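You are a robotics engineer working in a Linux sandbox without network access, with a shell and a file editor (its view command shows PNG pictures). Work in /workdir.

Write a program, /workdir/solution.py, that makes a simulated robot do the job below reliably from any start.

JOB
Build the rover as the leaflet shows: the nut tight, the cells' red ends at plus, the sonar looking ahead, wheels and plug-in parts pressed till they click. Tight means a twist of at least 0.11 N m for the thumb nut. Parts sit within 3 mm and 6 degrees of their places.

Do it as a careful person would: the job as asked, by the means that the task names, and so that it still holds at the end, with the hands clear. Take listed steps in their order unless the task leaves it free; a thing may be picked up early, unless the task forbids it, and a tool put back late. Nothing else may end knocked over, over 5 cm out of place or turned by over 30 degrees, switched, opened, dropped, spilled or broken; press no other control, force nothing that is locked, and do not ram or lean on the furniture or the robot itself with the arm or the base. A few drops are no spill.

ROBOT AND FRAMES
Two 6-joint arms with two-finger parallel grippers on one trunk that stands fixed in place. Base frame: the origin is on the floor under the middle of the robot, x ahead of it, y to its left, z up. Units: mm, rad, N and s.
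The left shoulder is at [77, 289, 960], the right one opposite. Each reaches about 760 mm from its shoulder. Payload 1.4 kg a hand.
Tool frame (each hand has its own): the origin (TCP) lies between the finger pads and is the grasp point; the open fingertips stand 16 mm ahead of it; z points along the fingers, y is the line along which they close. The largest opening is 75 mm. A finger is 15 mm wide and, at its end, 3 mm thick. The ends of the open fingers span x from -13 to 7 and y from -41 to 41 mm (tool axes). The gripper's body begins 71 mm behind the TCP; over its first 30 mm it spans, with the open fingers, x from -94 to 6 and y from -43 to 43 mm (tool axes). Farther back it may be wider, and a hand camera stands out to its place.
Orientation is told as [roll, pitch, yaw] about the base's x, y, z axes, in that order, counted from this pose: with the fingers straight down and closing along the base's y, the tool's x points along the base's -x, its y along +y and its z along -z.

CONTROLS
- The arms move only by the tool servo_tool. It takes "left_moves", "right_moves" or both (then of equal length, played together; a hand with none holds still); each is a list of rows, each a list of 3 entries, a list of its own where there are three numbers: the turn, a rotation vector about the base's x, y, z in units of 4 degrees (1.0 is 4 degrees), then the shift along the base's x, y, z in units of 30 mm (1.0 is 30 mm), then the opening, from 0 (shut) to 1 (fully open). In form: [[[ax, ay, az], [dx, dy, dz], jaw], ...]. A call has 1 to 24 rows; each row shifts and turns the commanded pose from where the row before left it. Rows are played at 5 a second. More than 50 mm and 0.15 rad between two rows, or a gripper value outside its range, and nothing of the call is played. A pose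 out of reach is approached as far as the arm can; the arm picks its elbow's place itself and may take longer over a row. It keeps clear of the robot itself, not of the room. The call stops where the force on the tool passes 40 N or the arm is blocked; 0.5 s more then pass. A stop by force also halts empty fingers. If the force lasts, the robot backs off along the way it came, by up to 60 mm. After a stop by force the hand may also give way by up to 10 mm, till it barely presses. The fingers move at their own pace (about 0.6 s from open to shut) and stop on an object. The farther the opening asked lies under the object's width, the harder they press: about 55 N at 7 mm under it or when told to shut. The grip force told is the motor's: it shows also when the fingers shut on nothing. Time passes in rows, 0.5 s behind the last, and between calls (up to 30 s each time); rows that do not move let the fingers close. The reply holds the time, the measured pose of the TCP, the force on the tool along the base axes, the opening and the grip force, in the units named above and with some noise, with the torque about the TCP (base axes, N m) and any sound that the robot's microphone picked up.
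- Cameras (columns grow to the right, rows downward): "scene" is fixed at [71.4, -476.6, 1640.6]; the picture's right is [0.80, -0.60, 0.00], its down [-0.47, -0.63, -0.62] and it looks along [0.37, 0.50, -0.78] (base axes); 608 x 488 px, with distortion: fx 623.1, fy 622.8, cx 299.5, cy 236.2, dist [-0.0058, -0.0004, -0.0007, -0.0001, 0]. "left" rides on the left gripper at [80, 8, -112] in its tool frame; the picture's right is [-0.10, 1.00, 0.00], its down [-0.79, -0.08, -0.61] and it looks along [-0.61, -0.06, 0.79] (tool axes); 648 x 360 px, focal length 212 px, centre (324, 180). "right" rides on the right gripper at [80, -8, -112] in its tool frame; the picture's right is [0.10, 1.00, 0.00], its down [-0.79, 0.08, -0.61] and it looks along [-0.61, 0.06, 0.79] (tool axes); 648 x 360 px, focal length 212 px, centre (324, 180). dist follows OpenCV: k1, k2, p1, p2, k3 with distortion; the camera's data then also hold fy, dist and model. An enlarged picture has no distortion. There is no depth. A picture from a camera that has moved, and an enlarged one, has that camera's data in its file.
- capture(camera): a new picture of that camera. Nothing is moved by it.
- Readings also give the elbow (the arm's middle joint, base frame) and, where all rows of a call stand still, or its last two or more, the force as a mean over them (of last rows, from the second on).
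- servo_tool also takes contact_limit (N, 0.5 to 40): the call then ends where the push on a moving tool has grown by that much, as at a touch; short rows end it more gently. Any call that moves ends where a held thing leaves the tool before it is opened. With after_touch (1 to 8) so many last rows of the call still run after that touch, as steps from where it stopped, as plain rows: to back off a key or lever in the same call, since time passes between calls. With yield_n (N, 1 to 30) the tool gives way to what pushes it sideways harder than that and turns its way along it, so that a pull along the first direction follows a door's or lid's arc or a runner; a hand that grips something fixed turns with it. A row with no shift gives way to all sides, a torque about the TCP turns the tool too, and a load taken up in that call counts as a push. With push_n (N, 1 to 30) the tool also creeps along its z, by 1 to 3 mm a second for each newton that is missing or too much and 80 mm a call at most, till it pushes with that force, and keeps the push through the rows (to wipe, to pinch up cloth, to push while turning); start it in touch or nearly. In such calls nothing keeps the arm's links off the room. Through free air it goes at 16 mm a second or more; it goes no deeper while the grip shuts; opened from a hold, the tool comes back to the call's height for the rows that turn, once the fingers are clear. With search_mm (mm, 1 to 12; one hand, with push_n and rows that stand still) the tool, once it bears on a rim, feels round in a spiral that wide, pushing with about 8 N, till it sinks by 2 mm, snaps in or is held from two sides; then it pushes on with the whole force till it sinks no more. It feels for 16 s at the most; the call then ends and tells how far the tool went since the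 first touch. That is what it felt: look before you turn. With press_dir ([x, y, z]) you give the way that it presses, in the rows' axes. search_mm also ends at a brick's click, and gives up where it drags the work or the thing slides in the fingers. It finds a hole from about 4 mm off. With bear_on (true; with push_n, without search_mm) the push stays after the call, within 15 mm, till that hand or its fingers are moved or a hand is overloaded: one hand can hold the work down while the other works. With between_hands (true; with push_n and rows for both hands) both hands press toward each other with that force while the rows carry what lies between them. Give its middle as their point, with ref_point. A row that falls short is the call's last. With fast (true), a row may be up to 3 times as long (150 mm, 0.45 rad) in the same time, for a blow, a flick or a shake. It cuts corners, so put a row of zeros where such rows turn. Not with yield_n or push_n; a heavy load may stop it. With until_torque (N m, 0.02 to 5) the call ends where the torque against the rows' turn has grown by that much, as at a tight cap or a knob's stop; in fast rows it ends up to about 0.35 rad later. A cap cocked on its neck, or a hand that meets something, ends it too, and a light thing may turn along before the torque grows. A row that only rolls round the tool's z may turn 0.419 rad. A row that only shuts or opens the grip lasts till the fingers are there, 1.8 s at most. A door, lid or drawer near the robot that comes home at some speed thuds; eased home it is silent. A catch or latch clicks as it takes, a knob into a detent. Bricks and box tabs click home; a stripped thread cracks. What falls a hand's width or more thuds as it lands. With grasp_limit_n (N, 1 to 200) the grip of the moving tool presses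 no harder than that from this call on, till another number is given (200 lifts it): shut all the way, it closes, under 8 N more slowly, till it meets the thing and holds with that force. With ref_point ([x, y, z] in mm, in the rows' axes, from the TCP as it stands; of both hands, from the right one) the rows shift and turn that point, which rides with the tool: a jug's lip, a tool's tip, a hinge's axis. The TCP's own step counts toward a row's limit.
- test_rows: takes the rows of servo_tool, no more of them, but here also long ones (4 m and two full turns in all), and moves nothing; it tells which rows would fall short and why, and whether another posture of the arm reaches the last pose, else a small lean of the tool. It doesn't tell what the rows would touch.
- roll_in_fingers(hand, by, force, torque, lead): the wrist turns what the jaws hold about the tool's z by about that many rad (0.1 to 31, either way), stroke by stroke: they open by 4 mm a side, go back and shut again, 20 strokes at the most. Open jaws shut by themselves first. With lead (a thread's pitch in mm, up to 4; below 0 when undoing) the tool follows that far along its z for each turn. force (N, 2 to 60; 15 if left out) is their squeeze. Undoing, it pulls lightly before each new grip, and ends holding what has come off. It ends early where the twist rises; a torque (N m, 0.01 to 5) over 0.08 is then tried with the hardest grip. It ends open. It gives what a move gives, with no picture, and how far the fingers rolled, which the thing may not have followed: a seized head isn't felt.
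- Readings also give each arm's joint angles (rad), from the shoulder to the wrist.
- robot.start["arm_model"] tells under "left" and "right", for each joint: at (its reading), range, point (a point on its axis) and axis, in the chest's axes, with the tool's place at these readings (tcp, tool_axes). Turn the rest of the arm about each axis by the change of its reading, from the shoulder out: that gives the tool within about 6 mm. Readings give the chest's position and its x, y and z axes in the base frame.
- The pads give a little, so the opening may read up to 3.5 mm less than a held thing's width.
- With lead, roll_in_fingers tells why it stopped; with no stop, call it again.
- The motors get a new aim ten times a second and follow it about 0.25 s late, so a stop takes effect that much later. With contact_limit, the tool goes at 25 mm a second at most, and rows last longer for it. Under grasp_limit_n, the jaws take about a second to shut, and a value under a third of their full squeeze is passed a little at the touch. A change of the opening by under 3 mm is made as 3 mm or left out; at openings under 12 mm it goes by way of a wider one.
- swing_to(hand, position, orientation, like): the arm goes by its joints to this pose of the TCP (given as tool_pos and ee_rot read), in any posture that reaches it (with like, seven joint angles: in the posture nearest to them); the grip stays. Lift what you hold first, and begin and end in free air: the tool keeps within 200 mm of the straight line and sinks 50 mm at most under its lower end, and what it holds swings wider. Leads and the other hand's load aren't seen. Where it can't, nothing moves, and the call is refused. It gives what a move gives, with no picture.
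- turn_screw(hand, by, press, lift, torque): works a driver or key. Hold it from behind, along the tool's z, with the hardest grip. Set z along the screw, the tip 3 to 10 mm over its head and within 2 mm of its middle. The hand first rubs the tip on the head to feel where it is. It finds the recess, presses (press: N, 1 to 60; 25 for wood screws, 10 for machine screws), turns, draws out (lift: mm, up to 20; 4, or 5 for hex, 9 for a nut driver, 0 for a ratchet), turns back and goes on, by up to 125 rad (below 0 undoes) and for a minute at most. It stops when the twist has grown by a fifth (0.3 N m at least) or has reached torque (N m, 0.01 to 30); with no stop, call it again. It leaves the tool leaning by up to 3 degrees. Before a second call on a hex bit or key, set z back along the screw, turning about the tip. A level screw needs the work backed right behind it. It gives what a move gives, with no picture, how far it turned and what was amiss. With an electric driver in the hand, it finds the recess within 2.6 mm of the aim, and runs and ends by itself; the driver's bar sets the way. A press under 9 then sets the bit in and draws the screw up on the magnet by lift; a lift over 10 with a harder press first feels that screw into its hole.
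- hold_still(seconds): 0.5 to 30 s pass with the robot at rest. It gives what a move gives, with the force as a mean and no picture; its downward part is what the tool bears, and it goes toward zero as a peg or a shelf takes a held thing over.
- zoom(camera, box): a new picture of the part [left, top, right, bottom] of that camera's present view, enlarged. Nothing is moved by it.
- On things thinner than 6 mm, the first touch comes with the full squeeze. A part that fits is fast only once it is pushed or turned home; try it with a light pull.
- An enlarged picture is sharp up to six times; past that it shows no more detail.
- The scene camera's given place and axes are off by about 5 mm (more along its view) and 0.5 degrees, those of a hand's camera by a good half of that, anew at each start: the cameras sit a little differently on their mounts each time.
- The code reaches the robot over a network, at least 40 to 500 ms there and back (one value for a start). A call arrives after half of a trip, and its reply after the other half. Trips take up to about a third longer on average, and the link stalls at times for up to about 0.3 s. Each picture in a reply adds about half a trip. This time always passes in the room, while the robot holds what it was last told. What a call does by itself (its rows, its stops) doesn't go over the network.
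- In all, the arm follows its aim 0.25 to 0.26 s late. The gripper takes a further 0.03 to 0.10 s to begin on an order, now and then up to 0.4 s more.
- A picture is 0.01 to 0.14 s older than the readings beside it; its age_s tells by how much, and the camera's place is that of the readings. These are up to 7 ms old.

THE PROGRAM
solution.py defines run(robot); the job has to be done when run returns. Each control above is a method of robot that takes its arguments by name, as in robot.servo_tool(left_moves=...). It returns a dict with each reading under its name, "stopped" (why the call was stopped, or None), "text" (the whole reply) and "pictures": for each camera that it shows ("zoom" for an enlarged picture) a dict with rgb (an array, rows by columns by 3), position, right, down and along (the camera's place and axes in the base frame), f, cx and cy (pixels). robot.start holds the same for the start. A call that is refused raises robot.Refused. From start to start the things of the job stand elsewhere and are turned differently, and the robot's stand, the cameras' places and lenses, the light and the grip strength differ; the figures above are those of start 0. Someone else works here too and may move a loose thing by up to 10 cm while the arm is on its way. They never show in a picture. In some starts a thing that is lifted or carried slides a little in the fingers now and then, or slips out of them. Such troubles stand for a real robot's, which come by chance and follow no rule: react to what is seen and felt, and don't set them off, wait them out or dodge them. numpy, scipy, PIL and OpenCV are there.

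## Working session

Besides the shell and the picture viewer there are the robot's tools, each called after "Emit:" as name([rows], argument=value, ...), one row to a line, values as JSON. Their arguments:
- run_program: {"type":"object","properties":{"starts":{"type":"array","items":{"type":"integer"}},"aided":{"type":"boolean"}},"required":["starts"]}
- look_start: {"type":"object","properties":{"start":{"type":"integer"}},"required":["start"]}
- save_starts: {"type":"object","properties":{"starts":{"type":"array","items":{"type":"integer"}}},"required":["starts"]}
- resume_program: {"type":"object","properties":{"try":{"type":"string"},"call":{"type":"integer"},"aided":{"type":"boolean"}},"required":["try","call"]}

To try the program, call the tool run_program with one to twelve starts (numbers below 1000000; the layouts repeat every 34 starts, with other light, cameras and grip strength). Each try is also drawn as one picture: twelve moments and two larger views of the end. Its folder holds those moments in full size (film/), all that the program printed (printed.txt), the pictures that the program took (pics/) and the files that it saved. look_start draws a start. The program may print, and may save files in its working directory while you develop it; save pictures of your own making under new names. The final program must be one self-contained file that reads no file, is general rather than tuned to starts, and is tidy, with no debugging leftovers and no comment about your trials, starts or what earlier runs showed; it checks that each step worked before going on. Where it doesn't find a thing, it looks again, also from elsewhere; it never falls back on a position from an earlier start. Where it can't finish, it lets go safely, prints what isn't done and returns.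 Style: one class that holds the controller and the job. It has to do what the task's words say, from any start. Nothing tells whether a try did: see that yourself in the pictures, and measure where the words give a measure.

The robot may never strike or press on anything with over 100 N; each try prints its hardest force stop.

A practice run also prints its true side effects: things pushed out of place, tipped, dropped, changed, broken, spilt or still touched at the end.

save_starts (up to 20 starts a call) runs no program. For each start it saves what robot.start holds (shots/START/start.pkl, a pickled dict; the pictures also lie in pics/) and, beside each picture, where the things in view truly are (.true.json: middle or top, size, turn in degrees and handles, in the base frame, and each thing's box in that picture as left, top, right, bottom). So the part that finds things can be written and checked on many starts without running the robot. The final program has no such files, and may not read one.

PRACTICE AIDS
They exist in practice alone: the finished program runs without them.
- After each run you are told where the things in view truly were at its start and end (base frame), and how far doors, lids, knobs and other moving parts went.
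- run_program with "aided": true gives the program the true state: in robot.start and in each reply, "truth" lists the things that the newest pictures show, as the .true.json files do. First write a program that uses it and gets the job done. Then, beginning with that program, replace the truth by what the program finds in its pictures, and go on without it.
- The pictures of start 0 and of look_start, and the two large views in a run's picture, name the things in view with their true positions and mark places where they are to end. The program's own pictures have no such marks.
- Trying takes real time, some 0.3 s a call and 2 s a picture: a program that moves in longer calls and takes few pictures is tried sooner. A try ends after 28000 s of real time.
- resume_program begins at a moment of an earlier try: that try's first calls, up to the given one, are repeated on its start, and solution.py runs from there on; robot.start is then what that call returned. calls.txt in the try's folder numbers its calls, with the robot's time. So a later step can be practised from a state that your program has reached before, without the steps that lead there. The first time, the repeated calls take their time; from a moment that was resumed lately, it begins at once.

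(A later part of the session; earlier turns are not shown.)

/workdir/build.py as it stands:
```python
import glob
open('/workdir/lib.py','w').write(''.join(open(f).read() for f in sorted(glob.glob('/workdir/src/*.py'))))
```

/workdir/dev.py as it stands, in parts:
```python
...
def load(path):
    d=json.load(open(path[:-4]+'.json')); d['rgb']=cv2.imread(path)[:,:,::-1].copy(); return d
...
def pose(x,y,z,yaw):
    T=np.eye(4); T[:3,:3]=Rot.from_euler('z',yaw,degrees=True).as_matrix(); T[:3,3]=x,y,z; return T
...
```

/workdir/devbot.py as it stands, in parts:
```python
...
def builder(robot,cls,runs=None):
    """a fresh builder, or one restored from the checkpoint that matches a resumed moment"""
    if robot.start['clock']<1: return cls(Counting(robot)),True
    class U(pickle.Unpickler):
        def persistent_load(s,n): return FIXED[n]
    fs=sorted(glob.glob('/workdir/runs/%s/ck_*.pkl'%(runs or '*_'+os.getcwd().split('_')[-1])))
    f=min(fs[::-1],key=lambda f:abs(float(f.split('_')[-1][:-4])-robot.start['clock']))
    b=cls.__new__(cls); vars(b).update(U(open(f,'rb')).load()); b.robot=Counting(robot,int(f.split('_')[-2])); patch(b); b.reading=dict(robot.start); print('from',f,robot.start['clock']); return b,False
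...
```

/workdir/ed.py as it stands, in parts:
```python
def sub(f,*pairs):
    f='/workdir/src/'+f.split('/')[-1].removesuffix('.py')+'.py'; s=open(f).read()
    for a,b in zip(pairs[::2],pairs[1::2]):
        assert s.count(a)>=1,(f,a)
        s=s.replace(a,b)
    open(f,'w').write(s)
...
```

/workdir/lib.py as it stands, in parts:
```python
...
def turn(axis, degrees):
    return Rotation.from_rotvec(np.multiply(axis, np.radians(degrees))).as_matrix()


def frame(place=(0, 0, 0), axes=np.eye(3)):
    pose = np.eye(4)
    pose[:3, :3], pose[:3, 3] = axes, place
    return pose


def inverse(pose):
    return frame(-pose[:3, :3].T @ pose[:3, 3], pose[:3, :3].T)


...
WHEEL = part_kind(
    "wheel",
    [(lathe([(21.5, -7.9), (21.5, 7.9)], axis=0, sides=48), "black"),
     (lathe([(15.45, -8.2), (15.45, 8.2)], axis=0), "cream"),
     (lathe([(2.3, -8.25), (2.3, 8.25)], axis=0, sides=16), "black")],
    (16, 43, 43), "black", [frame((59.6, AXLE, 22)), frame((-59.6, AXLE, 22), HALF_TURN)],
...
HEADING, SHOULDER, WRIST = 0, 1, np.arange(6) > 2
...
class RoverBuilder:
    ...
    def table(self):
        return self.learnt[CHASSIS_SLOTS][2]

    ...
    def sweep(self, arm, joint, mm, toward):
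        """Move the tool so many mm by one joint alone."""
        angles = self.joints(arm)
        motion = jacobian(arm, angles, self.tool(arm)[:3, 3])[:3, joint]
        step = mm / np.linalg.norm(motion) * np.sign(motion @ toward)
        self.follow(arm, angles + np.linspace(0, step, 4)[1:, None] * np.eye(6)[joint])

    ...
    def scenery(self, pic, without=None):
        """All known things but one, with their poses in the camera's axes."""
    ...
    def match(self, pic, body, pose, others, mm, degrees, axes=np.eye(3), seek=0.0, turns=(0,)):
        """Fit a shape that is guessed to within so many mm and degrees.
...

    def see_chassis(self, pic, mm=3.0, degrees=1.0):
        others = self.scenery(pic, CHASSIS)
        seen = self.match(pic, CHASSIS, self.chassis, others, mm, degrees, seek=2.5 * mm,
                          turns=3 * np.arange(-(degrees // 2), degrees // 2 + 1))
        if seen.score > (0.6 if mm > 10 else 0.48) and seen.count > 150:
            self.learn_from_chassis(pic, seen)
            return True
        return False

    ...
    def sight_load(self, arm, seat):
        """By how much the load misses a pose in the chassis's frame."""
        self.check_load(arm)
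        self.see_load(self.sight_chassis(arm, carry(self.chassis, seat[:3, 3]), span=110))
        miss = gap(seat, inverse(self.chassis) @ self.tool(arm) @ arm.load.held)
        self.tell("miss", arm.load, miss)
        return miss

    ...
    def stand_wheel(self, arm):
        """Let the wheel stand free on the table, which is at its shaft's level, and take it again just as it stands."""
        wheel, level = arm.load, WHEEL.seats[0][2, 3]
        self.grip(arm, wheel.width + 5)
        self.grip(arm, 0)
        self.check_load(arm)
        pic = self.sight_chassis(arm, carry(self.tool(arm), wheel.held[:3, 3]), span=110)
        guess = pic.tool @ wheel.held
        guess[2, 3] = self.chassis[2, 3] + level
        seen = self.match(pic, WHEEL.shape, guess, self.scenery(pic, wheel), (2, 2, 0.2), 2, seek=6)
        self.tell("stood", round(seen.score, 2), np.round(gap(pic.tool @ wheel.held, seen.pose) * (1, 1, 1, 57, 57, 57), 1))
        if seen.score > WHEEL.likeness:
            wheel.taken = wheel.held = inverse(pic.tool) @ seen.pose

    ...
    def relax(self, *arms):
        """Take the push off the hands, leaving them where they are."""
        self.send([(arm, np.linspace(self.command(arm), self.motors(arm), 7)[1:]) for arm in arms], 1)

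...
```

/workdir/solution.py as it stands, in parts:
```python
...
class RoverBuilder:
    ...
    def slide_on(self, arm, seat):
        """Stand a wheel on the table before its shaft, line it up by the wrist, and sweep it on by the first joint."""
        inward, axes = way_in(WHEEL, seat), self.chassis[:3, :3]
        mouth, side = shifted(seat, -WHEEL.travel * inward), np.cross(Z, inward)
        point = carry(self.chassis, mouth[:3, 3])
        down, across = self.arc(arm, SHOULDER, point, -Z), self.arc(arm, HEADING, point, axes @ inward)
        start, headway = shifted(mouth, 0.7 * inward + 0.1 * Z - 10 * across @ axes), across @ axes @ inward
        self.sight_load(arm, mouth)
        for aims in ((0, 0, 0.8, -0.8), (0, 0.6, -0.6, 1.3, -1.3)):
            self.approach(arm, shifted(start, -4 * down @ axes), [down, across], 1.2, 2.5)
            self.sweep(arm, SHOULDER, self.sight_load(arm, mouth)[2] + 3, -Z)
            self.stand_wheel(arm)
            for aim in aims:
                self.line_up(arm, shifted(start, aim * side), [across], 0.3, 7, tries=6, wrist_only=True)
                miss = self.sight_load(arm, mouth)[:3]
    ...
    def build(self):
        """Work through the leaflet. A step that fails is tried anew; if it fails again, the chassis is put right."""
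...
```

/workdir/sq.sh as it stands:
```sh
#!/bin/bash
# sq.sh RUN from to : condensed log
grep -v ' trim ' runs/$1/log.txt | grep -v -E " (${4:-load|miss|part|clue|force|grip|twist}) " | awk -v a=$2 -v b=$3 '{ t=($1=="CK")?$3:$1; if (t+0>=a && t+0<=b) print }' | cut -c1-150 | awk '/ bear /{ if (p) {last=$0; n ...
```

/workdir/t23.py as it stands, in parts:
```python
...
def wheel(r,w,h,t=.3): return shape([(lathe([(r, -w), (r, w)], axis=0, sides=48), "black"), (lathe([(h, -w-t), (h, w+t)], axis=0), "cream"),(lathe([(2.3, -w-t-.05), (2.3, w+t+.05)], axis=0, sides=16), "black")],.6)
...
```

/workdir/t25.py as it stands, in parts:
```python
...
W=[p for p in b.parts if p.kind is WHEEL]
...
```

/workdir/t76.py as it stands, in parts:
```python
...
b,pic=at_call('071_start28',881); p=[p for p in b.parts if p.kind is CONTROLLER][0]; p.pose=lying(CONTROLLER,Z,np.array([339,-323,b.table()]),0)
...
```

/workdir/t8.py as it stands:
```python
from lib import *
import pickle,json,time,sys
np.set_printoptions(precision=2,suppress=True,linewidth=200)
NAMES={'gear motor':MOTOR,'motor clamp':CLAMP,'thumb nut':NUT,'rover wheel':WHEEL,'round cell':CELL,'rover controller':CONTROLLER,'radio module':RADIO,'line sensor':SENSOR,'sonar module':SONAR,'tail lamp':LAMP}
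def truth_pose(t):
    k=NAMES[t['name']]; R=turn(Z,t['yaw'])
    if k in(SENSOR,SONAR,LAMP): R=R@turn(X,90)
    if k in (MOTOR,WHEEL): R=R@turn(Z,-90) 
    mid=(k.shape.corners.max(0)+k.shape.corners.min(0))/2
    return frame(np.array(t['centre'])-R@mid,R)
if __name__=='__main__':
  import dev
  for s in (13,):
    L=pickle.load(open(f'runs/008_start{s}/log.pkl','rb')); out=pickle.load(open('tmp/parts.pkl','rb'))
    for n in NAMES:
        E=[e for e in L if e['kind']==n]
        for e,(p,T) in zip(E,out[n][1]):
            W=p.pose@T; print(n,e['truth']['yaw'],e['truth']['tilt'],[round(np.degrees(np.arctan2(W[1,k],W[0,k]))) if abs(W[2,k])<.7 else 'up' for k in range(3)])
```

View /workdir/tmp/m.png

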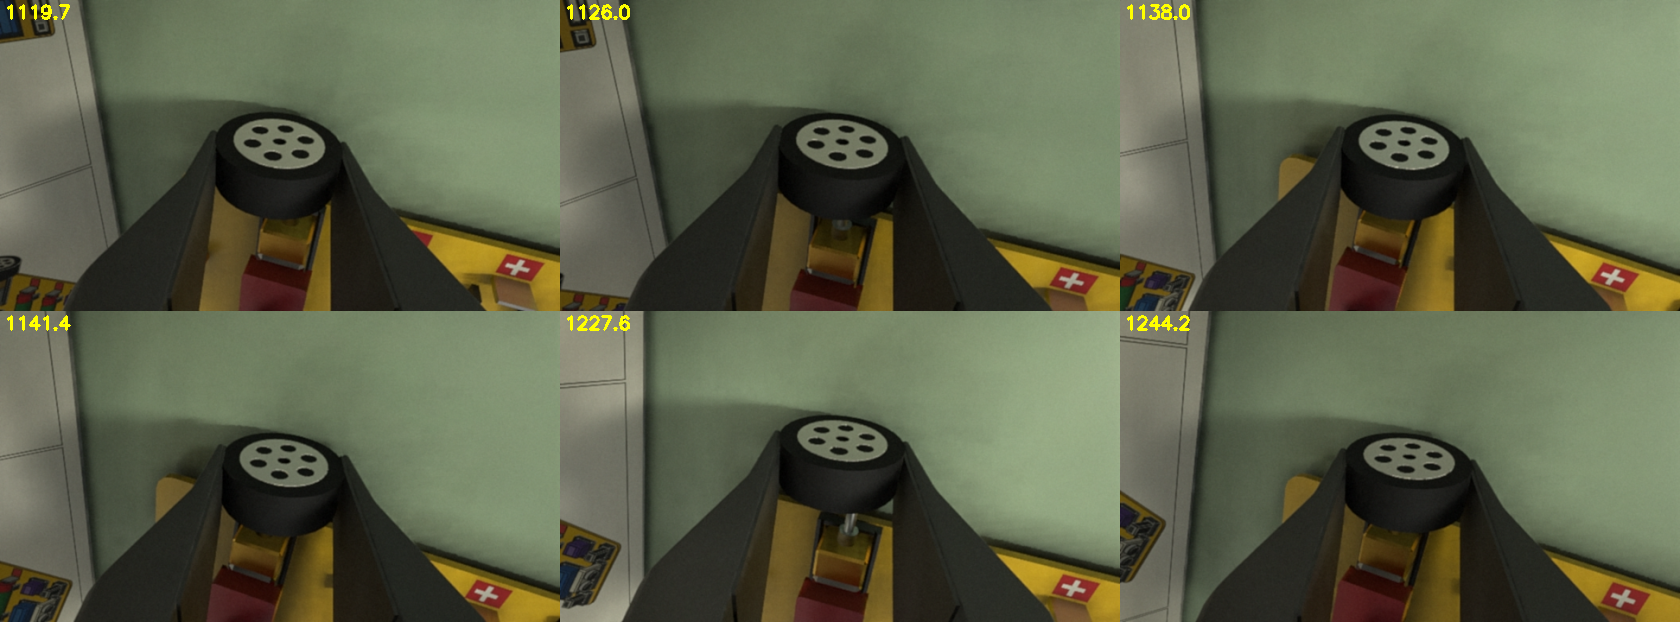

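```bash
cd /workdir; cat > t89.py <<'EOF'
import pickle,sys,numpy as np
from scipy.spatial.transform import Rotation as R
np.set_printoptions(precision=1,suppress=True,linewidth=200)
def trace(run):
    out=[]
    with open('runs/%s/trace.pkl'%run,'rb') as f:
        while True:
            try: out.append(pickle.load(f))
            except EOFError: return out
if __name__=='__main__':
    last=None
    for t,C,arms in trace(sys.argv[1]):
        if float(sys.argv[2])<=t<=float(sys.argv[3]) and (last is None or np.abs(C-last).max()>1e-4):
            last=C; e=R.from_matrix(C[:3,:3]).as_euler('ZYX',degrees=True); T=arms[sys.argv[4]][0]
            print(t,C[:3,3],e,'tool',T[:3,3],R.from_matrix(T[:3,:3]).as_euler('ZYX',degrees=True))
EOF
python3 t89.py 084_start151 1106 1380 right | awk 'NR%2==1'
```

```text
1106.3 [378.9  84.7 742.4] [-89.6  -0.1   0.1] tool [316.7 -56.2 774.7] [-150.9   -0.2  179.4]
1119.5 [378.7  84.5 743.2] [-89.8  -0.1   0. ] tool [453.5   7.9 781.2] [ -90.    -0.8 -164.4]
1122.3 [379.3  84.6 743.1] [-90.1  -0.    0.5] tool [451.5   5.8 774.6] [ -90.    -1.5 -165.1]
1128.1 [378.8  84.6 742. ] [-89.9  -1.    0.3] tool [454.    2.9 774.2] [ -88.    -3.  -164.8]
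1132.7 [379.   84.2 741.5] [-90.2  -1.7   0.7] tool [455.6  -0.2 775. ] [ -88.1   -4.  -164.1]
1135.0 [378.6  84.2 741.2] [-90.   -2.3   0.6] tool [456.6  -0.5 775.3] [ -87.2   -4.5 -164.2]
1141.3 [377.2  85.5 741.2] [-89.4  -2.5  -0. ] tool [443.8  18.9 773.2] [ -84.7   -3.7 -163.9]
1147.5 [376.4  89.6 741.5] [-88.3  -2.8  -0.1] tool [455.6  10.9 775. ] [ -86.6   -3.7 -162.3]
1152.0 [377.5  89.7 741.2] [-88.7  -3.    0.3] tool [455.7   8.4 775.9] [ -85.7   -5.  -162.2]
1156.6 [378.   89.8 741.5] [-89.   -3.1   0.6] tool [457.6   4.6 776.4] [ -85.8   -6.  -161.6]
1161.2 [378.   89.7 741.6] [-89.1  -2.9   0.9] tool [443.8  21.4 776. ] [ -83.6   -6.1 -161.5]
1167.2 [375.5  94.5 740.8] [-87.   -2.9   0.3] tool [443.2  24.7 773.1] [ -83.4   -5.2 -161.5]
1173.7 [375.4  94.8 741. ] [-87.1  -3.1   0.3] tool [452.6  17.8 775.4] [ -86.2   -4.9 -159.9]
1178.3 [376.1  94.7 741. ] [-87.4  -3.1   0.5] tool [453.2  16.7 776. ] [ -86.    -5.3 -159.7]
1183.0 [375.9  94.8 740.8] [-87.4  -3.3   0.6] tool [453.9  16.6 775.6] [ -84.9   -5.8 -159.9]
1188.8 [373.7  96.1 740.7] [-86.2  -3.3  -0.4] tool [441.3  34.5 772.9] [ -82.6   -4.6 -160.2]
1195.5 [372.4 100.7 740.6] [-85.   -2.7  -0.1] tool [451.3  30.2 773.5] [ -83.8   -3.9 -158.9]
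1199.8 [373.2 100.8 740.6] [-85.8  -3.1   0.7] tool [453.2  26.8 775.4] [ -86.2   -4.1 -157.8]
1204.4 [373.2 100.9 740.7] [-85.6  -3.7   0.5] tool [454.6  25.3 776.6] [ -86.6   -4.6 -157.2]
1209.0 [373.  100.8 740.7] [-85.3  -3.8   0.4] tool [445.4  36.9 776.8] [ -84.2   -4.9 -157.3]
1215.4 [370.9 107.4 742.2] [-82.2  -4.1  -0.6] tool [442.6  48.9 773.2] [ -83.6   -4.5 -157.5]
1221.4 [370.4 112.8 741.5] [-81.6  -3.8   0.4] tool [457.1  46.2 782.9] [ -81.8   -5.3 -165.5]
1227.5 [369.9 111.5 741.4] [-81.6  -3.2  -0.2] tool [455.8  43.5 775.5] [ -81.1   -5.7 -166.5]
1232.5 [370.  111.1 742.1] [-82.2  -3.2   0.6] tool [463.2  32.2 780.4] [ -83.3   -9.5 -163.2]
1237.1 [370.4 111.6 741.9] [-82.2  -3.6   0.7] tool [465.2  30.1 781.5] [ -83.9  -10.  -162.6]
1241.7 [369.9 111.8 742.2] [-82.2  -3.4   0.6] tool [465.3  30.8 782.1] [ -82.6  -10.4 -162.8]
1247.5 [367.  114.1 741.7] [-82.1  -3.3  -0. ] tool [441.3  60.6 779. ] [ -78.7   -9.4 -162.8]
1254.1 [366.8 117.9 741.6] [-80.8  -3.5   0.3] tool [453.8  51.6 780.4] [ -80.4  -10.1 -161. ]
1258.7 [366.4 118.1 741.2] [-80.8  -3.8   0.3] tool [454.6  49.8 780.9] [ -81.   -10.3 -160.8]
1263.2 [366.6 117.5 741.3] [-80.8  -3.8   0.2] tool [453.2  49.  780.7] [ -81.9  -10.4 -160.5]
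1267.8 [366.6 117.5 741.5] [-80.8  -3.7   0.4] tool [441.5  62.2 781.8] [ -80.   -10.7 -160.2]
1273.8 [364.4 123.2 742.3] [-78.5  -3.6  -0.1] tool [440.4  66.7 778.1] [ -79.7   -9.7 -160. ]
1280.1 [364.  123.1 742.4] [-78.7  -3.6  -0. ] tool [454.6  59.1 780.3] [ -80.5  -10.6 -158.1]
1284.5 [363.5 123.3 741.7] [-78.6  -3.6  -0.2] tool [453.9  57.6 781. ] [ -81.2  -10.7 -158. ]
1288.8 [363.4 123.3 741.6] [-78.5  -3.8  -0.2] tool [453.1  59.1 779.9] [ -81.9   -9.6 -158.3]
1294.5 [363.2 123.2 742.8] [-77.8  -3.8  -0.9] tool [440.5  76.6 775.9] [ -80.1   -8.2 -158.1]
1299.4 [362.1 126.8 742.9] [-76.4  -4.   -0.9] tool [442.2  78.2 776.4] [ -80.4   -8.7 -158.3]
1306.0 [370.9 121.1 741.9] [-76.9  -3.3  -0.1] tool [458.8  60.2 776.8] [ -80.   -11.5 -158. ]
1311.1 [370.9 121.6 742. ] [-76.9  -3.1  -0.1] tool [463.6  53.7 777.6] [ -79.   -14.2 -157. ]
1317.3 [371.8 121.  742.6] [-76.9  -2.4   0.1] tool [465.7  51.6 778.4] [ -77.8  -15.7 -157. ]
1323.9 [369.  123.  743.2] [-76.3  -2.5  -0.2] tool [449.3  76.8 777.1] [ -74.5  -15.2 -155.7]
1329.8 [369.1 125.7 744.6] [-74.7  -2.3  -0.7] tool [447.7  82.2 775.2] [ -74.2  -14.9 -155.7]
1338.3 [378.5 120.2 740.5] [-73.5   0.7  -1.5] tool [462.   73.2 775.2] [ -76.2  -13.9 -154.8]
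1343.5 [386.4 120.1 744.6] [-74.2   0.5  -0.7] tool [466.1  74.5 775.4] [ -76.5  -13.7 -153.6]
1348.1 [388.8 120.8 744.8] [-72.6   0.4  -0.9] tool [469.3  77.3 775.8] [ -75.6  -13.2 -153.2]
1353.9 [390.4 119.7 747.8] [-70.    0.5  -2. ] tool [471.9  85.9 775.3] [ -74.7  -10.7 -152.6]
1359.3 [391.3 119.4 747.6] [-69.4   0.7  -2.4] tool [474.5  83.9 776.2] [ -75.1  -11.  -152.5]
```

```bash
cd /workdir; cat > t90.py <<'EOF'
import glob,re,sys,numpy as np
from t89 import trace
np.set_printoptions(precision=1,suppress=True,linewidth=200)
import collections
S=collections.defaultdict(list); W=[]
for d in sorted(glob.glob('runs/076_start*')+glob.glob('runs/077_start*')+glob.glob('runs/084_start*')):
    run=d[5:]; T=trace(run); ts=np.array([t[0] for t in T]); C=np.array([t[1] for t in T])
    tilt=np.degrees(np.c_[-C[:,2,0],C[:,2,1]]); z=C[:,2,3]
    L=open(d+'/log.txt').read().splitlines()
    cks=[(float(l.split()[2]),' '.join(l.split()[3:])) for l in L if l.startswith('CK') and len(l.split())>3]+[(1e9,'')]
    for (a,w),(b,_) in zip(cks,cks[1:]):
        m=(ts>a)&(ts<=b)
        if m.any():
            tl=np.linalg.norm(tilt[m],axis=1); S[w].append((tl.max(),run,a,np.ptp(z[m])))
            if w=='mount the wheel':
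                n=sum(' force ' in l and a<float(l.split()[0])<=b for l in L if not l.startswith('CK'))
                k=np.flatnonzero(m)[tl.argmax()]
                W.append((n,tl.max(),tilt[k],np.ptp(z[m]),run,a))
for w,v in S.items():
    t=np.array([x[0] for x in v]); print('%-32s n=%3d tilt med %.2f p90 %.2f max %.2f  zptp med %.1f max %.1f'%(w,len(v),np.median(t),np.percentile(t,90),t.max(),np.median([x[3] for x in v]),max(x[3] for x in v)),max(v)[1:3])
for x in sorted(W,key=lambda x:-x[1])[:25]: print(x[0],round(x[1],2),x[2],round(x[3],1),x[4],x[5])
n=np.array([x[0] for x in W]); t=np.array([x[1] for x in W])
for k in range(1,7): print(k,(n==k).sum(),t[n==k].mean() if (n==k).any() else '')
EOF
python3 t90.py
```

```text
find the parts                   n= 37 tilt med 0.23 p90 0.30 max 0.39  zptp med 745.2 max 749.1 ('077_start133', 0.0)
bring the chassis within reach   n= 61 tilt med 0.21 p90 0.40 max 2.45  zptp med 0.5 max 3.1 ('084_start151', 1448.0)
mount the gear motor             n= 75 tilt med 0.23 p90 0.36 max 1.27  zptp med 0.9 max 28.9 ('076_start122', 452.0)
mount the motor clamp            n= 43 tilt med 0.23 p90 0.37 max 0.54  zptp med 0.8 max 2.6 ('076_start116', 374.0)
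mount the thumb nut              n= 38 tilt med 0.28 p90 0.62 max 0.88  zptp med 0.9 max 2.4 ('084_start170', 684.0)
tighten the thumb nut            n= 44 tilt med 0.20 p90 0.43 max 0.70  zptp med 0.9 max 2.1 ('084_start166', 383.0)
mount the wheel                  n= 72 tilt med 0.50 p90 0.77 max 4.17  zptp med 1.2 max 7.6 ('084_start151', 1040.0)
press the wheels home            n= 36 tilt med 0.69 p90 1.11 max 3.04  zptp med 1.3 max 2.7 ('076_start125', 1570.0)
mount the cell                   n= 77 tilt med 0.25 p90 0.56 max 0.78  zptp med 1.0 max 3.0 ('084_start170', 1674.0)
mount the controller             n= 34 tilt med 0.23 p90 0.33 max 0.36  zptp med 1.2 max 2.2 ('084_start170', 1831.0)
mount the radio                  n= 35 tilt med 0.23 p90 0.36 max 0.41  zptp med 1.0 max 1.9 ('084_start165', 1649.0)
mount the line sensor            n= 72 tilt med 0.28 p90 0.52 max 0.77  zptp med 0.9 max 2.4 ('076_start116', 1723.0)
mount the tail lamp              n= 35 tilt med 0.61 p90 2.10 max 2.67  zptp med 1.5 max 4.4 ('077_start127', 1983.0)
mount the sonar                  n= 47 tilt med 0.31 p90 1.35 max 2.67  zptp med 0.9 max 3.2 ('077_start127', 2072.0)
find the gear motor              n= 11 tilt med 0.16 p90 0.26 max 0.39  zptp med 0.0 max 0.0 ('077_start133', 106.0)
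find the motor clamp             n=  9 tilt med 0.15 p90 0.33 max 0.44  zptp med 0.0 max 1.0 ('084_start151', 317.0)
find the radio                   n=  2 tilt med 0.15 p90 0.19 max 0.19  zptp med 0.0 max 0.0 ('084_start161', 1871.0)
find the line sensor             n=  4 tilt med 0.26 p90 0.32 max 0.33  zptp med 0.0 max 0.2 ('077_start127', 217.0)
press the sonar home             n= 11 tilt med 0.32 p90 0.41 max 0.43  zptp med 0.8 max 2.6 ('076_start122', 3484.0)
find the sonar                   n= 12 tilt med 0.25 p90 0.32 max 0.42  zptp med 0.0 max 1.7 ('077_start132', 2166.0)
find the cell                    n=  8 tilt med 0.23 p90 0.29 max 0.32  zptp med 0.0 max 0.4 ('077_start136', 1667.0)
press the line sensor home       n=  6 tilt med 0.52 p90 0.83 max 0.85  zptp med 0.7 max 2.5 ('077_start131', 1884.0)
find the tail lamp               n=  1 tilt med 0.24 p90 0.24 max 0.24  zptp med 1.4 max 1.4 ('077_start134', 215.0)
find the thumb nut               n=  2 tilt med 0.29 p90 0.36 max 0.38  zptp med 0.3 max 0.4 ('084_start165', 481.0)
find the wheel                   n=  1 tilt med 0.26 p90 0.26 max 0.26  zptp med 0.0 max 0.0 ('084_start151', 1524.0)
press the radio home             n=  1 tilt med 0.49 p90 0.49 max 0.49  zptp med 0.3 max 0.3 ('084_start161', 1875.0)
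find the controller              n=  1 tilt med 0.18 p90 0.18 max 0.18  zptp med 0.0 max 0.0 ('084_start167', 117.0)
9 4.17 [-4.1 -0.6] 7.6 084_start151 1040.0
6 1.67 [-1.7  0.2] 1.1 084_start161 1122.0
5 1.25 [ 1.3 -0.1] 2.5 084_start164 1034.0
2 1.07 [0.3 1. ] 1.7 077_start134 1330.0
1 1.04 [-1.   0.3] 2.6 084_start165 1272.0
1 1.0 [ 1.  -0.1] 0.7 076_start121 1469.0
2 0.86 [-0.5  0.7] 2.5 076_start125 1437.0
1 0.77 [-0.7  0.3] 1.8 077_start118 820.0
3 0.77 [0.6 0.5] 2.2 084_start165 1136.0
5 0.75 [-0.6  0.5] 1.3 077_start126 772.0
1 0.68 [-0.4  0.6] 0.6 077_start132 943.0
1 0.66 [-0.1  0.7] 4.9 077_start128 1153.0
5 0.64 [-0.2  0.6] 1.1 084_start160 864.0
7 0.63 [0.3 0.6] 1.5 077_start126 975.0
1 0.63 [0.4 0.5] 1.0 077_start131 903.0
1 0.62 [-0.2  0.6] 0.8 084_start168 1113.0
1 0.62 [-0.   0.6] 1.5 076_start123 1006.0
1 0.62 [-0.3  0.5] 0.8 084_start166 841.0
1 0.61 [-0.4  0.5] 0.8 076_start119 1338.0
1 0.6 [-0.5 -0.3] 2.5 076_start116 1114.0
1 0.6 [0.1 0.6] 1.1 076_start125 1318.0
1 0.59 [0.1 0.6] 1.2 077_start128 1052.0
1 0.58 [-0.3  0.5] 1.1 084_start167 1002.0
5 0.57 [0.5 0.3] 1.4 076_start119 1141.0
1 0.57 [-0.2  0.5] 2.0 077_start133 1042.0
1 46 0.5119109
2 11 0.53864765
3 3 0.5439581
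4 1 0.45804477
5 6 0.7032468
6 1 1.6697134
```

```bash
cd /workdir; ./sq.sh 084_start166 0 3000 'load|miss|part|clue|force|grip|twist|inspect|plan|heard|bear|ends|stood' | head -60; python3 - <<'EOF'
from t89 import *
last=None
for t,C,arms in trace('084_start166'):
    if last is None or np.abs(C[:2,3]-last[:2,3]).max()>4:
        last=C; print(t,C[:3,3],R.from_matrix(C[:3,:3]).as_euler('ZYX',degrees=True))
EOF
cat src/h_station.py; cat src/a_geom.py
```

```text
CK 0 0 find the parts
CK 89 111 bring the chassis within reach
 110.8 station [ 420. -160.] 90.00000000000006 ['line sensor']
CK 126 170 mount the gear motor
CK 157 217 mount the gear motor
CK 188 269 mount the motor clamp
CK 220 314 mount the thumb nut
CK 269 383 tighten the thumb nut
CK 498 841 mount the wheel
CK 573 954 mount the wheel
CK 635 1045 press the wheels home
1093.8 gripped [42.0, 42.1]
CK 687 1146 mount the cell
1243.4 SWAY 12
CK 748 1248 mount the cell
1262.8 setback the cell is not where it was
1262.8 recover
CK 761 1278 find the cell
CK 768 1287 mount the cell
CK 824 1377 mount the controller
1436.7 SWAY 29
CK 859 1442 mount the radio
1503.8 SWAY 24
CK 901 1509 mount the line sensor
1629.8 SWAY 25
CK 982 1635 mount the line sensor
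1765.7 SWAY 21
CK 1061 1771 mount the tail lamp
1870.7 SWAY 21
CK 1125 1876 mount the sonar
CK 1197 2009 press the sonar home
2038.9 SWAY 25
0.8 [0. 0. 0.] [0. 0. 0.]
10.2 [ 465.1 -146.7  742.5] [90.4 -0.  -0. ]
17.6 [ 447.9 -156.7  744.9] [87.  -0.1 -0. ]
55.0 [ 453.3 -151.3  743.9] [87.6  0.  -0. ]
168.3 [ 422.9 -160.2  743.1] [89.6  0.   0. ]
298.0 [ 418.8 -158.8  742.8] [89.2 -0.   0.1]
307.9 [ 407.9 -162.2  743.2] [90.2 -0.2  0. ]
843.3 [ 403.2 -157.6  743.4] [86.4  0.1 -0.1]
1235.9 [ 394.5 -162.4  742.6] [85.7 -0.  -0. ]
1856.9 [ 388.1 -166.2  742.8] [87.1  0.1  0. ]

    # ------------------------------------------------------------ the chassis's place

    def on_wheels(self):
        return sum(part.kind is WHEEL and part.fast for part in self.parts) == 2

    def stiff_parts(self):
        return [part for part in self.parts if part.stiff and part.seat is not None and not part.fast]

    def half_width(self):
        return 68 if self.on_wheels() or self.stiff_parts() else 56

    def awkwardness(self, poses):
        """How ill each pose of the chassis suits the work that is left.

        Both arms have to press the wheels, and one all the rest. An arm pushes the harder the nearer to its shoulder.
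        A stiff part needs the table all round its seat to back it.
        """
        roots = np.array([arm.root[:2] for arm in self.arms])
        stiff = [part.seat[:, 3] for part in self.stiff_parts()]
        marks = np.einsum("nij,pj->pni", poses[:, :2], [(0, AXLE, 0, 1), (0, PEG, 0, 1), (0, FRONT, 0, 1), *stiff])
        spans, aside = marks[:, :, None] - roots, np.abs(marks[0, :, 1])
        axle, peg, front, *seats = np.linalg.norm(spans, axis=-1)
        excess = [peg.min(axis=1) - 485, front.min(axis=1) - 420, 255 - marks[1:3, :, 0].min(axis=0)]
        if self.on_wheels():
            excess += [3 * (seat.min(axis=1) - 355) for seat in seats]
            excess += list(4 * (60 - inland(self.bare)[cells_of(marks[3:])]))
        else:
            lever = np.abs(np.einsum("nai,ni->na", spans[0], poses[:, :2, 1])).max(axis=1)
            excess += [2 * (axle.min(axis=1) - 448), axle.max(axis=1) - 630, lever - 390,
                       4 * bool(stiff) * (lever - 350), 80 - aside, aside - 180, 12 * (poses[:, 0, 0] / 0.3) ** 2]
        return np.maximum(0, excess).sum(axis=0) / 12

    def passable(self, places):
        """Whether all the places are bare table, or lie where the chassis stands."""
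        covered = overlap(carry(inverse(self.chassis), places)[:, None, :2], (70, 140))
        return (covered | self.bare[cells_of(places)]).all()

    def plan_station(self):
        """The poses through which the chassis is slid to a good place, and the loose parts that are in its way."""
        loose, rolls = [part for part in self.parts if part.seat is None], self.on_wheels()
        outlines = np.array([carry(part.pose, block(part.kind.size)) for part in loose]).reshape(-1, 8, 3)
        late = np.array([part.kind not in (MOTOR, CLAMP, NUT) and not rolls for part in loose], bool)
        headings = range(0, 360, 15) if rolls else [way + off for way in (-90, 90) for off in range(-20, 21, 10)]
        goals = np.array([self.chassis] + [frame((x, y, self.chassis[2, 3]), axes)
                                           for axes in (turn(Z, a) for a in headings)
                                           for x in range(300, 490, 10) for y in range(-300, 301, 10)])
        deck, hubs = (np.array(list(itertools.product(np.linspace(-x, x, 13), np.linspace(*y, 25), [0])))
                      for x, y in ((58, (-130, 130)), (92, (AXLE - 30, AXLE + 30))))
        turns = np.arccos(np.clip(goals[:, :3, 0] @ self.chassis[:3, 0], -1, 1))
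        counts = (np.linalg.norm((goals - self.chassis)[:, :3, 3], axis=1) / 8 + 14 * turns).astype(int) + 1
        costs, best = self.awkwardness(goals) + (np.arange(len(goals)) > 0) + counts / 25, (np.inf, [self.chassis], [])
        for k in np.argsort(costs):
            if costs[k] > best[0]:
                break
            on_table = self.bare[cells_of(carry(goals[k], np.vstack([deck, hubs])))].all()
            if not on_table or (turns[k] > 2 and not self.stiff_parts()):
                continue
            way = gap(self.chassis, goals[k])
            path = [nudged(self.chassis, way * share) for share in np.linspace(0, 1, counts[k] + 1)[1:]]
            local = np.array([carry(inverse(pose), outlines)[..., :2] for pose in path])
            swept = overlap(local, (self.half_width() + 4, 132)).any(axis=0) | overlap(local[-1], (66, 136))
            by_hubs = overlap(local[-1] - (0, AXLE), (125, 36)) & late | overlap(local[-1] - (0, AXLE), (75, 14))
            in_way = swept * (k > 0) | by_hubs
            cost = costs[k] + 0.7 * in_way.sum()
            if cost < best[0] and self.passable(np.vstack([carry(pose, 0.9 * deck) for pose in path])):
                best = cost, path, list(itertools.compress(loose, in_way))
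        return best[1:]

    def keep_clear(self, path):
        """Reserve the table that the chassis sweeps, and that which the hands need beside the wheels."""
        zone = np.zeros(MAP_SHAPE, np.float32)
        for pose in path:
            stamp(zone, SimpleNamespace(bodies=[block((2 * self.half_width(), 256, 2))]), pose)
        stamp(zone, SimpleNamespace(bodies=[block((330, 70, 2), (0, AXLE, 0))]), path[-1])
        self.kept_clear = zone > 0

    def plan_drag(self, path):
        """The arm, and its tool's pose on the chassis, that holds a pair of cell clips through most of the poses."""
        obstacles, options = self.obstacles(), []
        for arm, x, y, tilt, spin in itertools.product(self.arms, (-24, 24), CELL_ROWS, range(-20, 21, 10), (0, 180)):
            hold = frame((x, y, DECK + 3), turn(Y, tilt) @ turn(Z, spin) @ DOWN) @ frame(-TIP)
            rooms = np.minimum.accumulate(self.feasible(arm, np.array(path) @ hold)[1])
            cost = self.costs(arm, shifted(self.chassis @ hold, 10 * Z)[None], 33, obstacles)[0] + (tilt / 20) ** 2
            cost += 20 * np.mean(rooms < 0.1) + 4 * np.mean(np.maximum(0, 0.4 - rooms))
            options.append((cost, arm, hold, rooms))
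        cost, arm, hold, rooms = min(options, key=lambda option: option[0])
        if not cost < 20:
            raise Setback("the chassis is out of reach")
        return arm, hold, np.array(path)[rooms >= 0.1]

    def drag(self, path):
        arm, hold, path = self.plan_drag(path)
        arm.opening = 35.0
        self.travel(arm, solve(arm, shifted(self.chassis @ hold, 45 * Z))[0], 3)
        for height in (20, 0):
            self.sight_chassis(arm, carry(self.chassis, hold[:3, 3]), 5, 2)
            self.settle(arm, shifted(self.chassis @ hold, height * Z))
        self.grip(arm, 0)
        if abs(self.width(arm) - 23.5) > 3:
            self.let_go(arm, 35)
            raise Setback("the fingers missed the chassis")
        hold = inverse(self.chassis) @ self.tool(arm)
        self.follow(arm, solve(arm, path @ hold)[0], 3)
        self.relax(arm)
        moved = self.tool(arm) @ inverse(hold)
        self.expect_chassis(moved[:2, 3], np.degrees(np.arctan2(moved[1, 0], moved[0, 0])))
        self.let_go(arm, 35)
        self.sight_chassis(arm, self.chassis[:3, 3], 8, 4)

    def station(self):
        """Slide the chassis to where the arms work well on it, first putting aside the parts that are in the way."""
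        path, in_way = self.plan_station() if self.tries < 4 else ([self.chassis], [])
        self.keep_clear(path)
        self.tell("station", path[-1][:2, 3], np.degrees(np.arctan2(path[-1][1, 0], path[-1][0, 0])), [part.kind.name for part in in_way])
        for part in in_way:
            if move := self.plan(part, []):
                self.take(part, move)
                self.put_down(part, move)
        if np.greater(apart(self.chassis, path[-1]), 1).any():
            self.drag(path)
            if np.greater(apart(self.chassis, path[-1]), (12, 6)).any():
                raise Setback("the chassis is not yet in its place")
        self.keep_clear([self.chassis])
        self.bearable = self.awkwardness(self.chassis[None])[0] + 2.5
import collections
import contextlib
import dataclasses
import functools
import itertools
from types import SimpleNamespace

import cv2
import numpy as np
from scipy.linalg import block_diag
from scipy.spatial import ConvexHull
from scipy.spatial.transform import Rotation

# ---------------------------------------------------------------- rigid motions

X, Y, Z = np.eye(3)


def unit(v):
    return v / (np.linalg.norm(v, axis=-1, keepdims=True) + 1e-12)


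def turn(axis, degrees):
    return Rotation.from_rotvec(np.multiply(axis, np.radians(degrees))).as_matrix()


def frame(place=(0, 0, 0), axes=np.eye(3)):
    pose = np.eye(4)
    pose[:3, :3], pose[:3, 3] = axes, place
    return pose


def inverse(pose):
    return frame(-pose[:3, :3].T @ pose[:3, 3], pose[:3, :3].T)


def carry(pose, points):
    return np.asarray(points, float) @ pose[:3, :3].T + pose[:3, 3]


def nudged(pose, step):
    """The pose shifted by step[:3] and turned about its own origin by step[3:]."""
    return frame(pose[:3, 3] + step[:3], Rotation.from_rotvec(step[3:]).as_matrix() @ pose[:3, :3])


def gap(start, goal):
    """The step that nudges start into goal."""
    return np.r_[goal[:3, 3] - start[:3, 3], Rotation.from_matrix(goal[:3, :3] @ start[:3, :3].T).as_rotvec()]


def shifted(pose, by):
    return frame(pose[:3, 3] + by, pose[:3, :3])


def square(axes):
    u, _, vt = np.linalg.svd(axes)
    return u @ vt


def angle(a, b):
    return np.degrees(np.arccos(np.clip(unit(np.asarray(a, float)) @ unit(np.asarray(b, float)), -1, 1)))


def apart(a, b):
    """Distance in mm and angle in degrees between two poses."""
    step = gap(a, b)
    return np.linalg.norm(step[:3]), np.degrees(np.linalg.norm(step[3:]))
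```

```bash
cd /workdir; cp -r src src_084; grep -n "arctan2\|WHEEL = \|bite" src/*.py; cat ed.py; cat x_go.py; for r in 160 161 164 170; do grep -E "^CK.*wheel" runs/084_start$r/log.txt; echo; done
```

```text
src/c_models.py:41:              round_about=None, travel=None, bite=2.3, push=0, likeness=0.5, lean=25):
src/c_models.py:50:                           round_about=round_about, travel=travel or rim, bite=bite, push=push, likeness=likeness,
src/c_models.py:69:    (58, 27, 12.9), "red", [frame((0, AXLE, 34.65))], spins(Z, 2), (Z, Y, -Z, X), depth=3, travel=20, bite=5)
src/c_models.py:75:    round_about=2, travel=11, bite=4.2, lean=1)
src/c_models.py:76:WHEEL = part_kind(
src/c_models.py:82:    spins(X, 24), (Z, X, -X), round_about=0, travel=12, bite=3.2, push=28)
src/c_models.py:104:    bite=4.2, push=18)
src/e_arm.py:31:    heading = np.arctan2(wrist[..., 1], wrist[..., 0])
src/e_arm.py:35:    pitch = np.arctan2(np.sum(z * out, axis=-1), z[..., 2]) % (2 * np.pi)
src/e_arm.py:37:    roll = np.arctan2(np.sum(np.cross(plain, x) * z, axis=-1), np.sum(plain * x, axis=-1))
src/e_arm.py:41:    shoulder = np.arctan2(far, high) - np.arctan2(fore * np.sin(elbow), upper + fore * np.cos(elbow))
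src/e_arm.py:183:        axes = axes @ turn(axis, np.degrees(np.arctan2(np.cross(up, axes[2]) @ axis, up @ axes[2])))
src/h_station.py:107:        self.expect_chassis(moved[:2, 3], np.degrees(np.arctan2(moved[1, 0], moved[0, 0])))
src/h_station.py:115:        self.tell("station", path[-1][:2, 3], np.degrees(np.arctan2(path[-1][1, 0], path[-1][0, 0])), [part.kind.name for part in in_way])
src/i_handle.py:227:                if miss @ inward > WHEEL.bite and np.linalg.norm(np.cross(miss, inward)) < 2.5:
src/i_handle.py:246:            if self.clicked() or (-miss[2] > kind.bite and np.linalg.norm(miss[:2]) < 2.5):
def sub(f,*pairs):
    f='/workdir/src/'+f.split('/')[-1].removesuffix('.py')+'.py'; s=open(f).read()
    for a,b in zip(pairs[::2],pairs[1::2]):
        assert s.count(a)>=1,(f,a)
        s=s.replace(a,b)
    open(f,'w').write(s)
def func(f,name,new):
    """replace a function or method by new text"""
    import re
    f='/workdir/src/'+f.split('/')[-1].removesuffix('.py')+'.py'; s=open(f).read()
    m=re.search(r'^( *)(@.*\n *)?def %s\('%name,s,re.M); ind=len(m.group(1))
    e=re.compile(r'^ {0,%d}[^ \n]'%ind,re.M).search(s,s.index('\n',m.end())+1)
    end=e.start() if e else len(s); tail=s[m.start():end]; tail=tail[len(tail.rstrip('\n')):]
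    open(f,'w').write(s[:m.start()]+(new.strip('\n')+tail if new.strip() else '')+s[end:])
import sys; sys.path.insert(0,'/workdir')
from devbot import *
@guarded
def run(robot):
    b,fresh=builder(robot,Dev,'077_start129'); b.heard=''
    b.build()
CK 433 864 mount the wheel
CK 587 1104 mount the wheel
CK 664 1226 press the wheels home

CK 630 1122 mount the wheel
CK 824 1386 mount the wheel
CK 908 1520 press the wheels home

CK 518 1034 mount the wheel
CK 659 1292 mount the wheel
CK 730 1428 press the wheels home

CK 748 1247 mount the wheel
CK 900 1465 mount the wheel
CK 970 1576 press the wheels home
```

```bash
cd /workdir; cat > /tmp/e.py <<'EOF'
from ed import *
sub('a_geom','''def angle(a, b):''','''def azimuth(pose):
    """By how many degrees a pose is turned about the vertical."""
    return np.degrees(np.arctan2(pose[1, 0], pose[0, 0]))


def angle(a, b):''')
sub('h_station','np.degrees(np.arctan2(moved[1, 0], moved[0, 0]))','azimuth(moved)','np.degrees(np.arctan2(path[-1][1, 0], path[-1][0, 0]))','azimuth(path[-1])')
sub('g_see','''    def see_chassis(self, pic, mm=3.0, degrees=1.0):
        others''','''    def see_chassis(self, pic, mm=3.0, degrees=1.0):
        """Find the chassis near where it was. Past a held wheel, too little of it shows to keep track of a tilt."""
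        if pic.arm.load and pic.arm.load.kind is WHEEL:
            self.chassis = frame(np.r_[self.chassis[:2, 3], self.table()], turn(Z, azimuth(self.chassis)))
        others''')
sub('i_handle','''        guess = pic.tool @ wheel.held
        guess[2, 3] = self.chassis[2, 3] + level
        seen = self.match(pic, WHEEL.shape, guess, self.scenery(pic, wheel), (2, 2, 0.2), 2, seek=6)''','''        guess = inverse(self.chassis) @ pic.tool @ wheel.held
        guess[2, 3] = level
        seen = self.match(pic, WHEEL.shape, self.chassis @ guess, self.scenery(pic, wheel), (2, 2, 0.2), 2, seek=6)''',
'''np.linalg.norm(np.cross(miss, inward)) < 2.5:
                    return
                self.relax(arm)
                self.sweep(arm, HEADING, 9 + max(0, miss @ inward) / headway, -across)
''','''np.linalg.norm(np.cross(miss, inward)) < 4:
                    return
                self.relax(arm)
                self.sweep(arm, HEADING, 9 + max(0, miss @ inward) / headway, -across)
                if miss @ inward > 1.4 and self.sight_load(arm, mouth)[:3] @ inward > 1.4:
                    return  # It draws the chassis after it, so it is on.
''')
EOF
PYTHONPATH=. python3 /tmp/e.py && python3 build.py && python3 chk.py; for r in "160 940 1060" "161 1200 1340" "170 1325 1440"; do set -- $r; echo == $1; ./sq.sh 084_start$1 $2 $3 'load|part|clue|twist' | grep -B3 -E "force|stood" | grep -v '^--' | cut -c1-70; done
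```

```text
unused tell args
never used RoverBuilder
never used __init__
never used build
== 160
 942.6 miss [ 1.   0.1  3.2 -0.5  0.2 -0.3]
 945.2 miss [ 1.5 -0.4  0.7 -0.7  0.1 -0.3]
 945.2 miss [-7.4  2.9  4.4 -0.7  0.1 -0.2]
 952.1 stood 0.96 [ 0.  -0.5  1.  -0.3  0.  -0. ]
 970.3 miss [ 0.3  0.2  0.6 -1.2  1.3 -5.7]
 974.1 miss [ 0.6  0.8  0.6 -1.   1.3 -5.9]
 977.8 miss [ 0.7  0.7  0.5 -0.8  1.2 -5.6]
 977.8 force [2.3 2.1 2.7] [414.59 161.9 ]
 997.2 miss [-0.1  0.8  0.4 -0.9  0.2 -3.6]
1001.0 miss [ 0.1  0.9  0.4 -0.9  0.1 -3.5]
1004.8 miss [ 0.7  1.   0.4 -0.9 -0.  -3.5]
1004.8 force [0.  1.  1.7] [414.42 159.8 ]
1028.8 miss [ 0.5  1.3  0.5 -1.2 -2.1 -2.1]
1032.6 miss [ 0.6  1.2  0.5 -1.3 -2.3 -2. ]
1036.4 miss [ 0.7  1.2  0.5 -1.3 -2.4 -2. ]
1036.4 force [-0.3  3.2  1.2] [414.27 160.11]
== 161
1204.9 miss [ 0.9  0.1  3.6 -0.2 -0.1 -0.3]
1207.1 miss [-0.7 -1.  -1.  -0.4  0.2 -0. ]
1207.1 miss [ 8.   2.3  2.7 -0.5  0.2  0. ]
1213.2 stood 0.9 [ 0.2 -0.1  4.1 -0.   0.  -0.2]
1229.0 miss [ 0.7 -1.4  0.3 -1.1 -0.3  0.3]
1231.4 miss [ 0.5 -1.4  0.3 -1.1 -0.3  0.3]
1233.6 miss [ 0.2 -1.1  0.4 -1.  -0.4  0.3]
1233.6 force [ 0.16 -1.92  1.36] [ 415.08 -155.14]
1253.2 miss [ 0.2 -0.8  0.4 -1.4  0.5  2.5]
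1256.8 miss [-0.2 -0.5  0.3 -1.4  0.6  2.5]
1260.2 miss [-0.6 -0.3  0.4 -1.3  0.7  2.4]
1260.2 force [ 0.2 -1.   1.1] [ 414.06 -153.31]
1281.0 miss [ 0.1 -0.1  0.6 -1.3  2.4 -0.5]
1284.4 miss [-0.3 -0.1  0.6 -1.3  2.7 -0.6]
1287.8 miss [-0.9 -0.2  0.6 -1.3  3.  -0.7]
1287.8 force [ 0.3 -3.1  2.8] [ 414.01 -152.3 ]
1308.6 miss [-1.   0.7  0.4 -2.5  4.3  5.5]
1312.0 miss [-1.   0.7  0.3 -2.4  4.6  5.4]
1315.3 miss [-1.1  0.5  0.4 -2.3  4.9  5.2]
1315.3 force [ 0.4 -1.5  2.7] [ 414.53 -152.92]
1327.6 miss [-9.3 -3.  -2.7 -0.3  0.8  2.3]
1329.8 miss [ 1.  -0.4  1.5  0.3 -2.1  0.6]
1329.8 miss [ 9.7  3.   5.1  0.2 -2.3  0.6]
1335.6 stood 0.86 [-0.1 -0.7  0.   2.3 -0.2 -0.2]
== 170
1325.7 miss [-2.   0.4  2.2 -0.1 -0.1  0.2]
1328.0 miss [-1.3  0.7  1.2 -0.1 -0.4  0.4]
1328.0 miss [ 7.6  3.3  4.8 -0.1 -0.4  0.4]
1334.1 stood 0.9 [-0.   0.4  0.1  0.4  0.1  0.1]
1337.2 miss [-1.   0.1  0.1 -0.5 -0.2  1.5]
1340.6 miss [-1.2 -0.   0.1 -0.5 -0.2  1.2]
1344.0 miss [-1.1 -0.2  0.1 -0.4 -0.1  0.8]
1344.0 force [ 0.6 -0.6  4. ] [ 417.08 -163.83]
1356.7 miss [-0.4  0.2  0.2 -0.5  1.1  0.3]
1360.2 miss [-0.6  0.2  0.2 -0.5  1.2  0.2]
1363.6 miss [-1.   0.4  0.2 -0.4  1.3  0.2]
1363.6 force [-0.7 -0.7  2.5] [ 416.09 -162.43]
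1385.0 miss [ 0.  -1.7  0.3 -0.5  2.1 -3.6]
1388.4 miss [-1.1 -1.3  0.3 -0.5  2.7 -3.6]
1391.9 miss [-1.  -1.3  0.4 -0.4  2.8 -3.8]
1391.9 force [ 0.3 -2.   0.8] [ 416.5  -161.53]
1413.0 miss [-0.4 -0.5  0.6 -1.   3.9  0.8]
1416.4 miss [-0.9 -0.2  0.6 -1.   4.2  0.7]
1419.8 miss [-0.8 -0.3  0.6 -0.9  4.3  0.5]
1419.8 force [ 0.6 -2.4  2.9] [ 416.29 -160.76]
1425.6 miss [-4.4 -0.3  1.4 -0.2  0.2  0.3]
1427.8 miss [-0.9  0.1  1.2 -0.3  0.8  0.1]
1427.8 miss [ 8.1  2.8  4.8 -0.4  0.8  0.1]
1434.0 stood 0.89 [ 0.1  0.2  2.8 -0.8 -0.1  0.1]
```

```bash
cd /workdir; cat > /tmp/e.py <<'EOF'
from ed import *
sub('i_handle','0.7 * inward + 0.1 * Z','0.7 * inward + 0.3 * Z')
EOF
PYTHONPATH=. python3 /tmp/e.py && python3 build.py; cat > x_go.py <<'EOF'
import sys; sys.path.insert(0,'/workdir')
from devbot import *
class P(Dev):
    def next_step(self):
        s=super().next_step()
        return s if s and 'cell' not in s[0] else None
@guarded
def run(robot):
    b,fresh=builder(robot,P,'084_start151'); b.heard=''
    b.build()
EOF
cp x_go.py solution.py
```

```text
(no output)
```

Emit:
resume_program(try="084_start151", call=599)

```text
start 151: the program ran to its end; ended at 1247 s after 116 calls; force stops 0; side effects: none; picture: runs/085_start151/film.png
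truly, at the start (base frame, mm): rover chassis middle [388.0, 70.0, 766.0], turned -87.0 degrees; gear motor middle [388.0, 178.0, 750.0], turned -85.0 degrees; gear motor middle [266.0, -80.0, 750.0], turned -87.0 degrees; motor clamp middle [226.0, 107.0, 746.0], turned 89.0 degrees; rover wheel middle [481.0, 393.0, 768.0], turned 167.0 degrees; round cell middle [431.0, 363.0, 755.0], turned -103.0 degrees; line sensor middle [458.0, -145.0, 747.0], turned -11.0 degrees; rover wheel middle [463.0, 315.0, 768.0], turned 167.0 degrees; round cell middle [392.0, 372.0, 755.0], turned -103.0 degrees; line sensor middle [335.0, -159.0, 747.0], turned -159.0 degrees; thumb nut middle [400.0, 238.0, 747.0], turned -129.0 degrees; rover controller middle [218.0, 21.0, 748.0], turned 59.0 degrees; radio module middle [518.0, -220.0, 748.0], turned -120.0 degrees; sonar module middle [404.0, -86.0, 750.0], turned 88.0 degrees; tail lamp middle [268.0, -164.0, 748.0], turned -161.0 degrees; leaflet middle [642.0, 93.0, 873.0], turned -90.0 degrees
truly, at the end (base frame, mm): rover chassis middle [382.0, 83.0, 766.0], turned -90.0 degrees; gear motor middle [451.0, 118.0, 762.0], turned -52.0 degrees; gear motor middle [451.0, 47.0, 762.0], turned -90.0 degrees; motor clamp middle [451.0, 83.0, 774.0], turned 90.0 degrees; rover wheel middle [451.0, 23.0, 762.0], turned -178.0 degrees; round cell middle [431.0, 363.0, 755.0], turned -103.0 degrees; line sensor middle [458.0, -145.0, 747.0], turned -11.0 degrees; rover wheel middle [451.0, 143.0, 762.0], turned 0.0 degrees; round cell middle [392.0, 372.0, 755.0], turned -103.0 degrees; line sensor middle [335.0, -159.0, 747.0], turned -159.0 degrees; thumb nut middle [451.0, 83.0, 788.0], turned 171.0 degrees; rover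 controller middle [218.0, 21.0, 748.0], turned 59.0 degrees; radio module middle [518.0, -220.0, 748.0], turned -120.0 degrees; sonar module middle [404.0, -86.0, 750.0], turned 88.0 degrees; tail lamp middle [268.0, -164.0, 748.0], turned -161.0 degrees; wheel rest middle [438.0, 361.0, 747.0], turned -103.0 degrees
from /workdir/runs/084_start151/ck_599_1040.0.pkl 1040.2
The rover is built.
```

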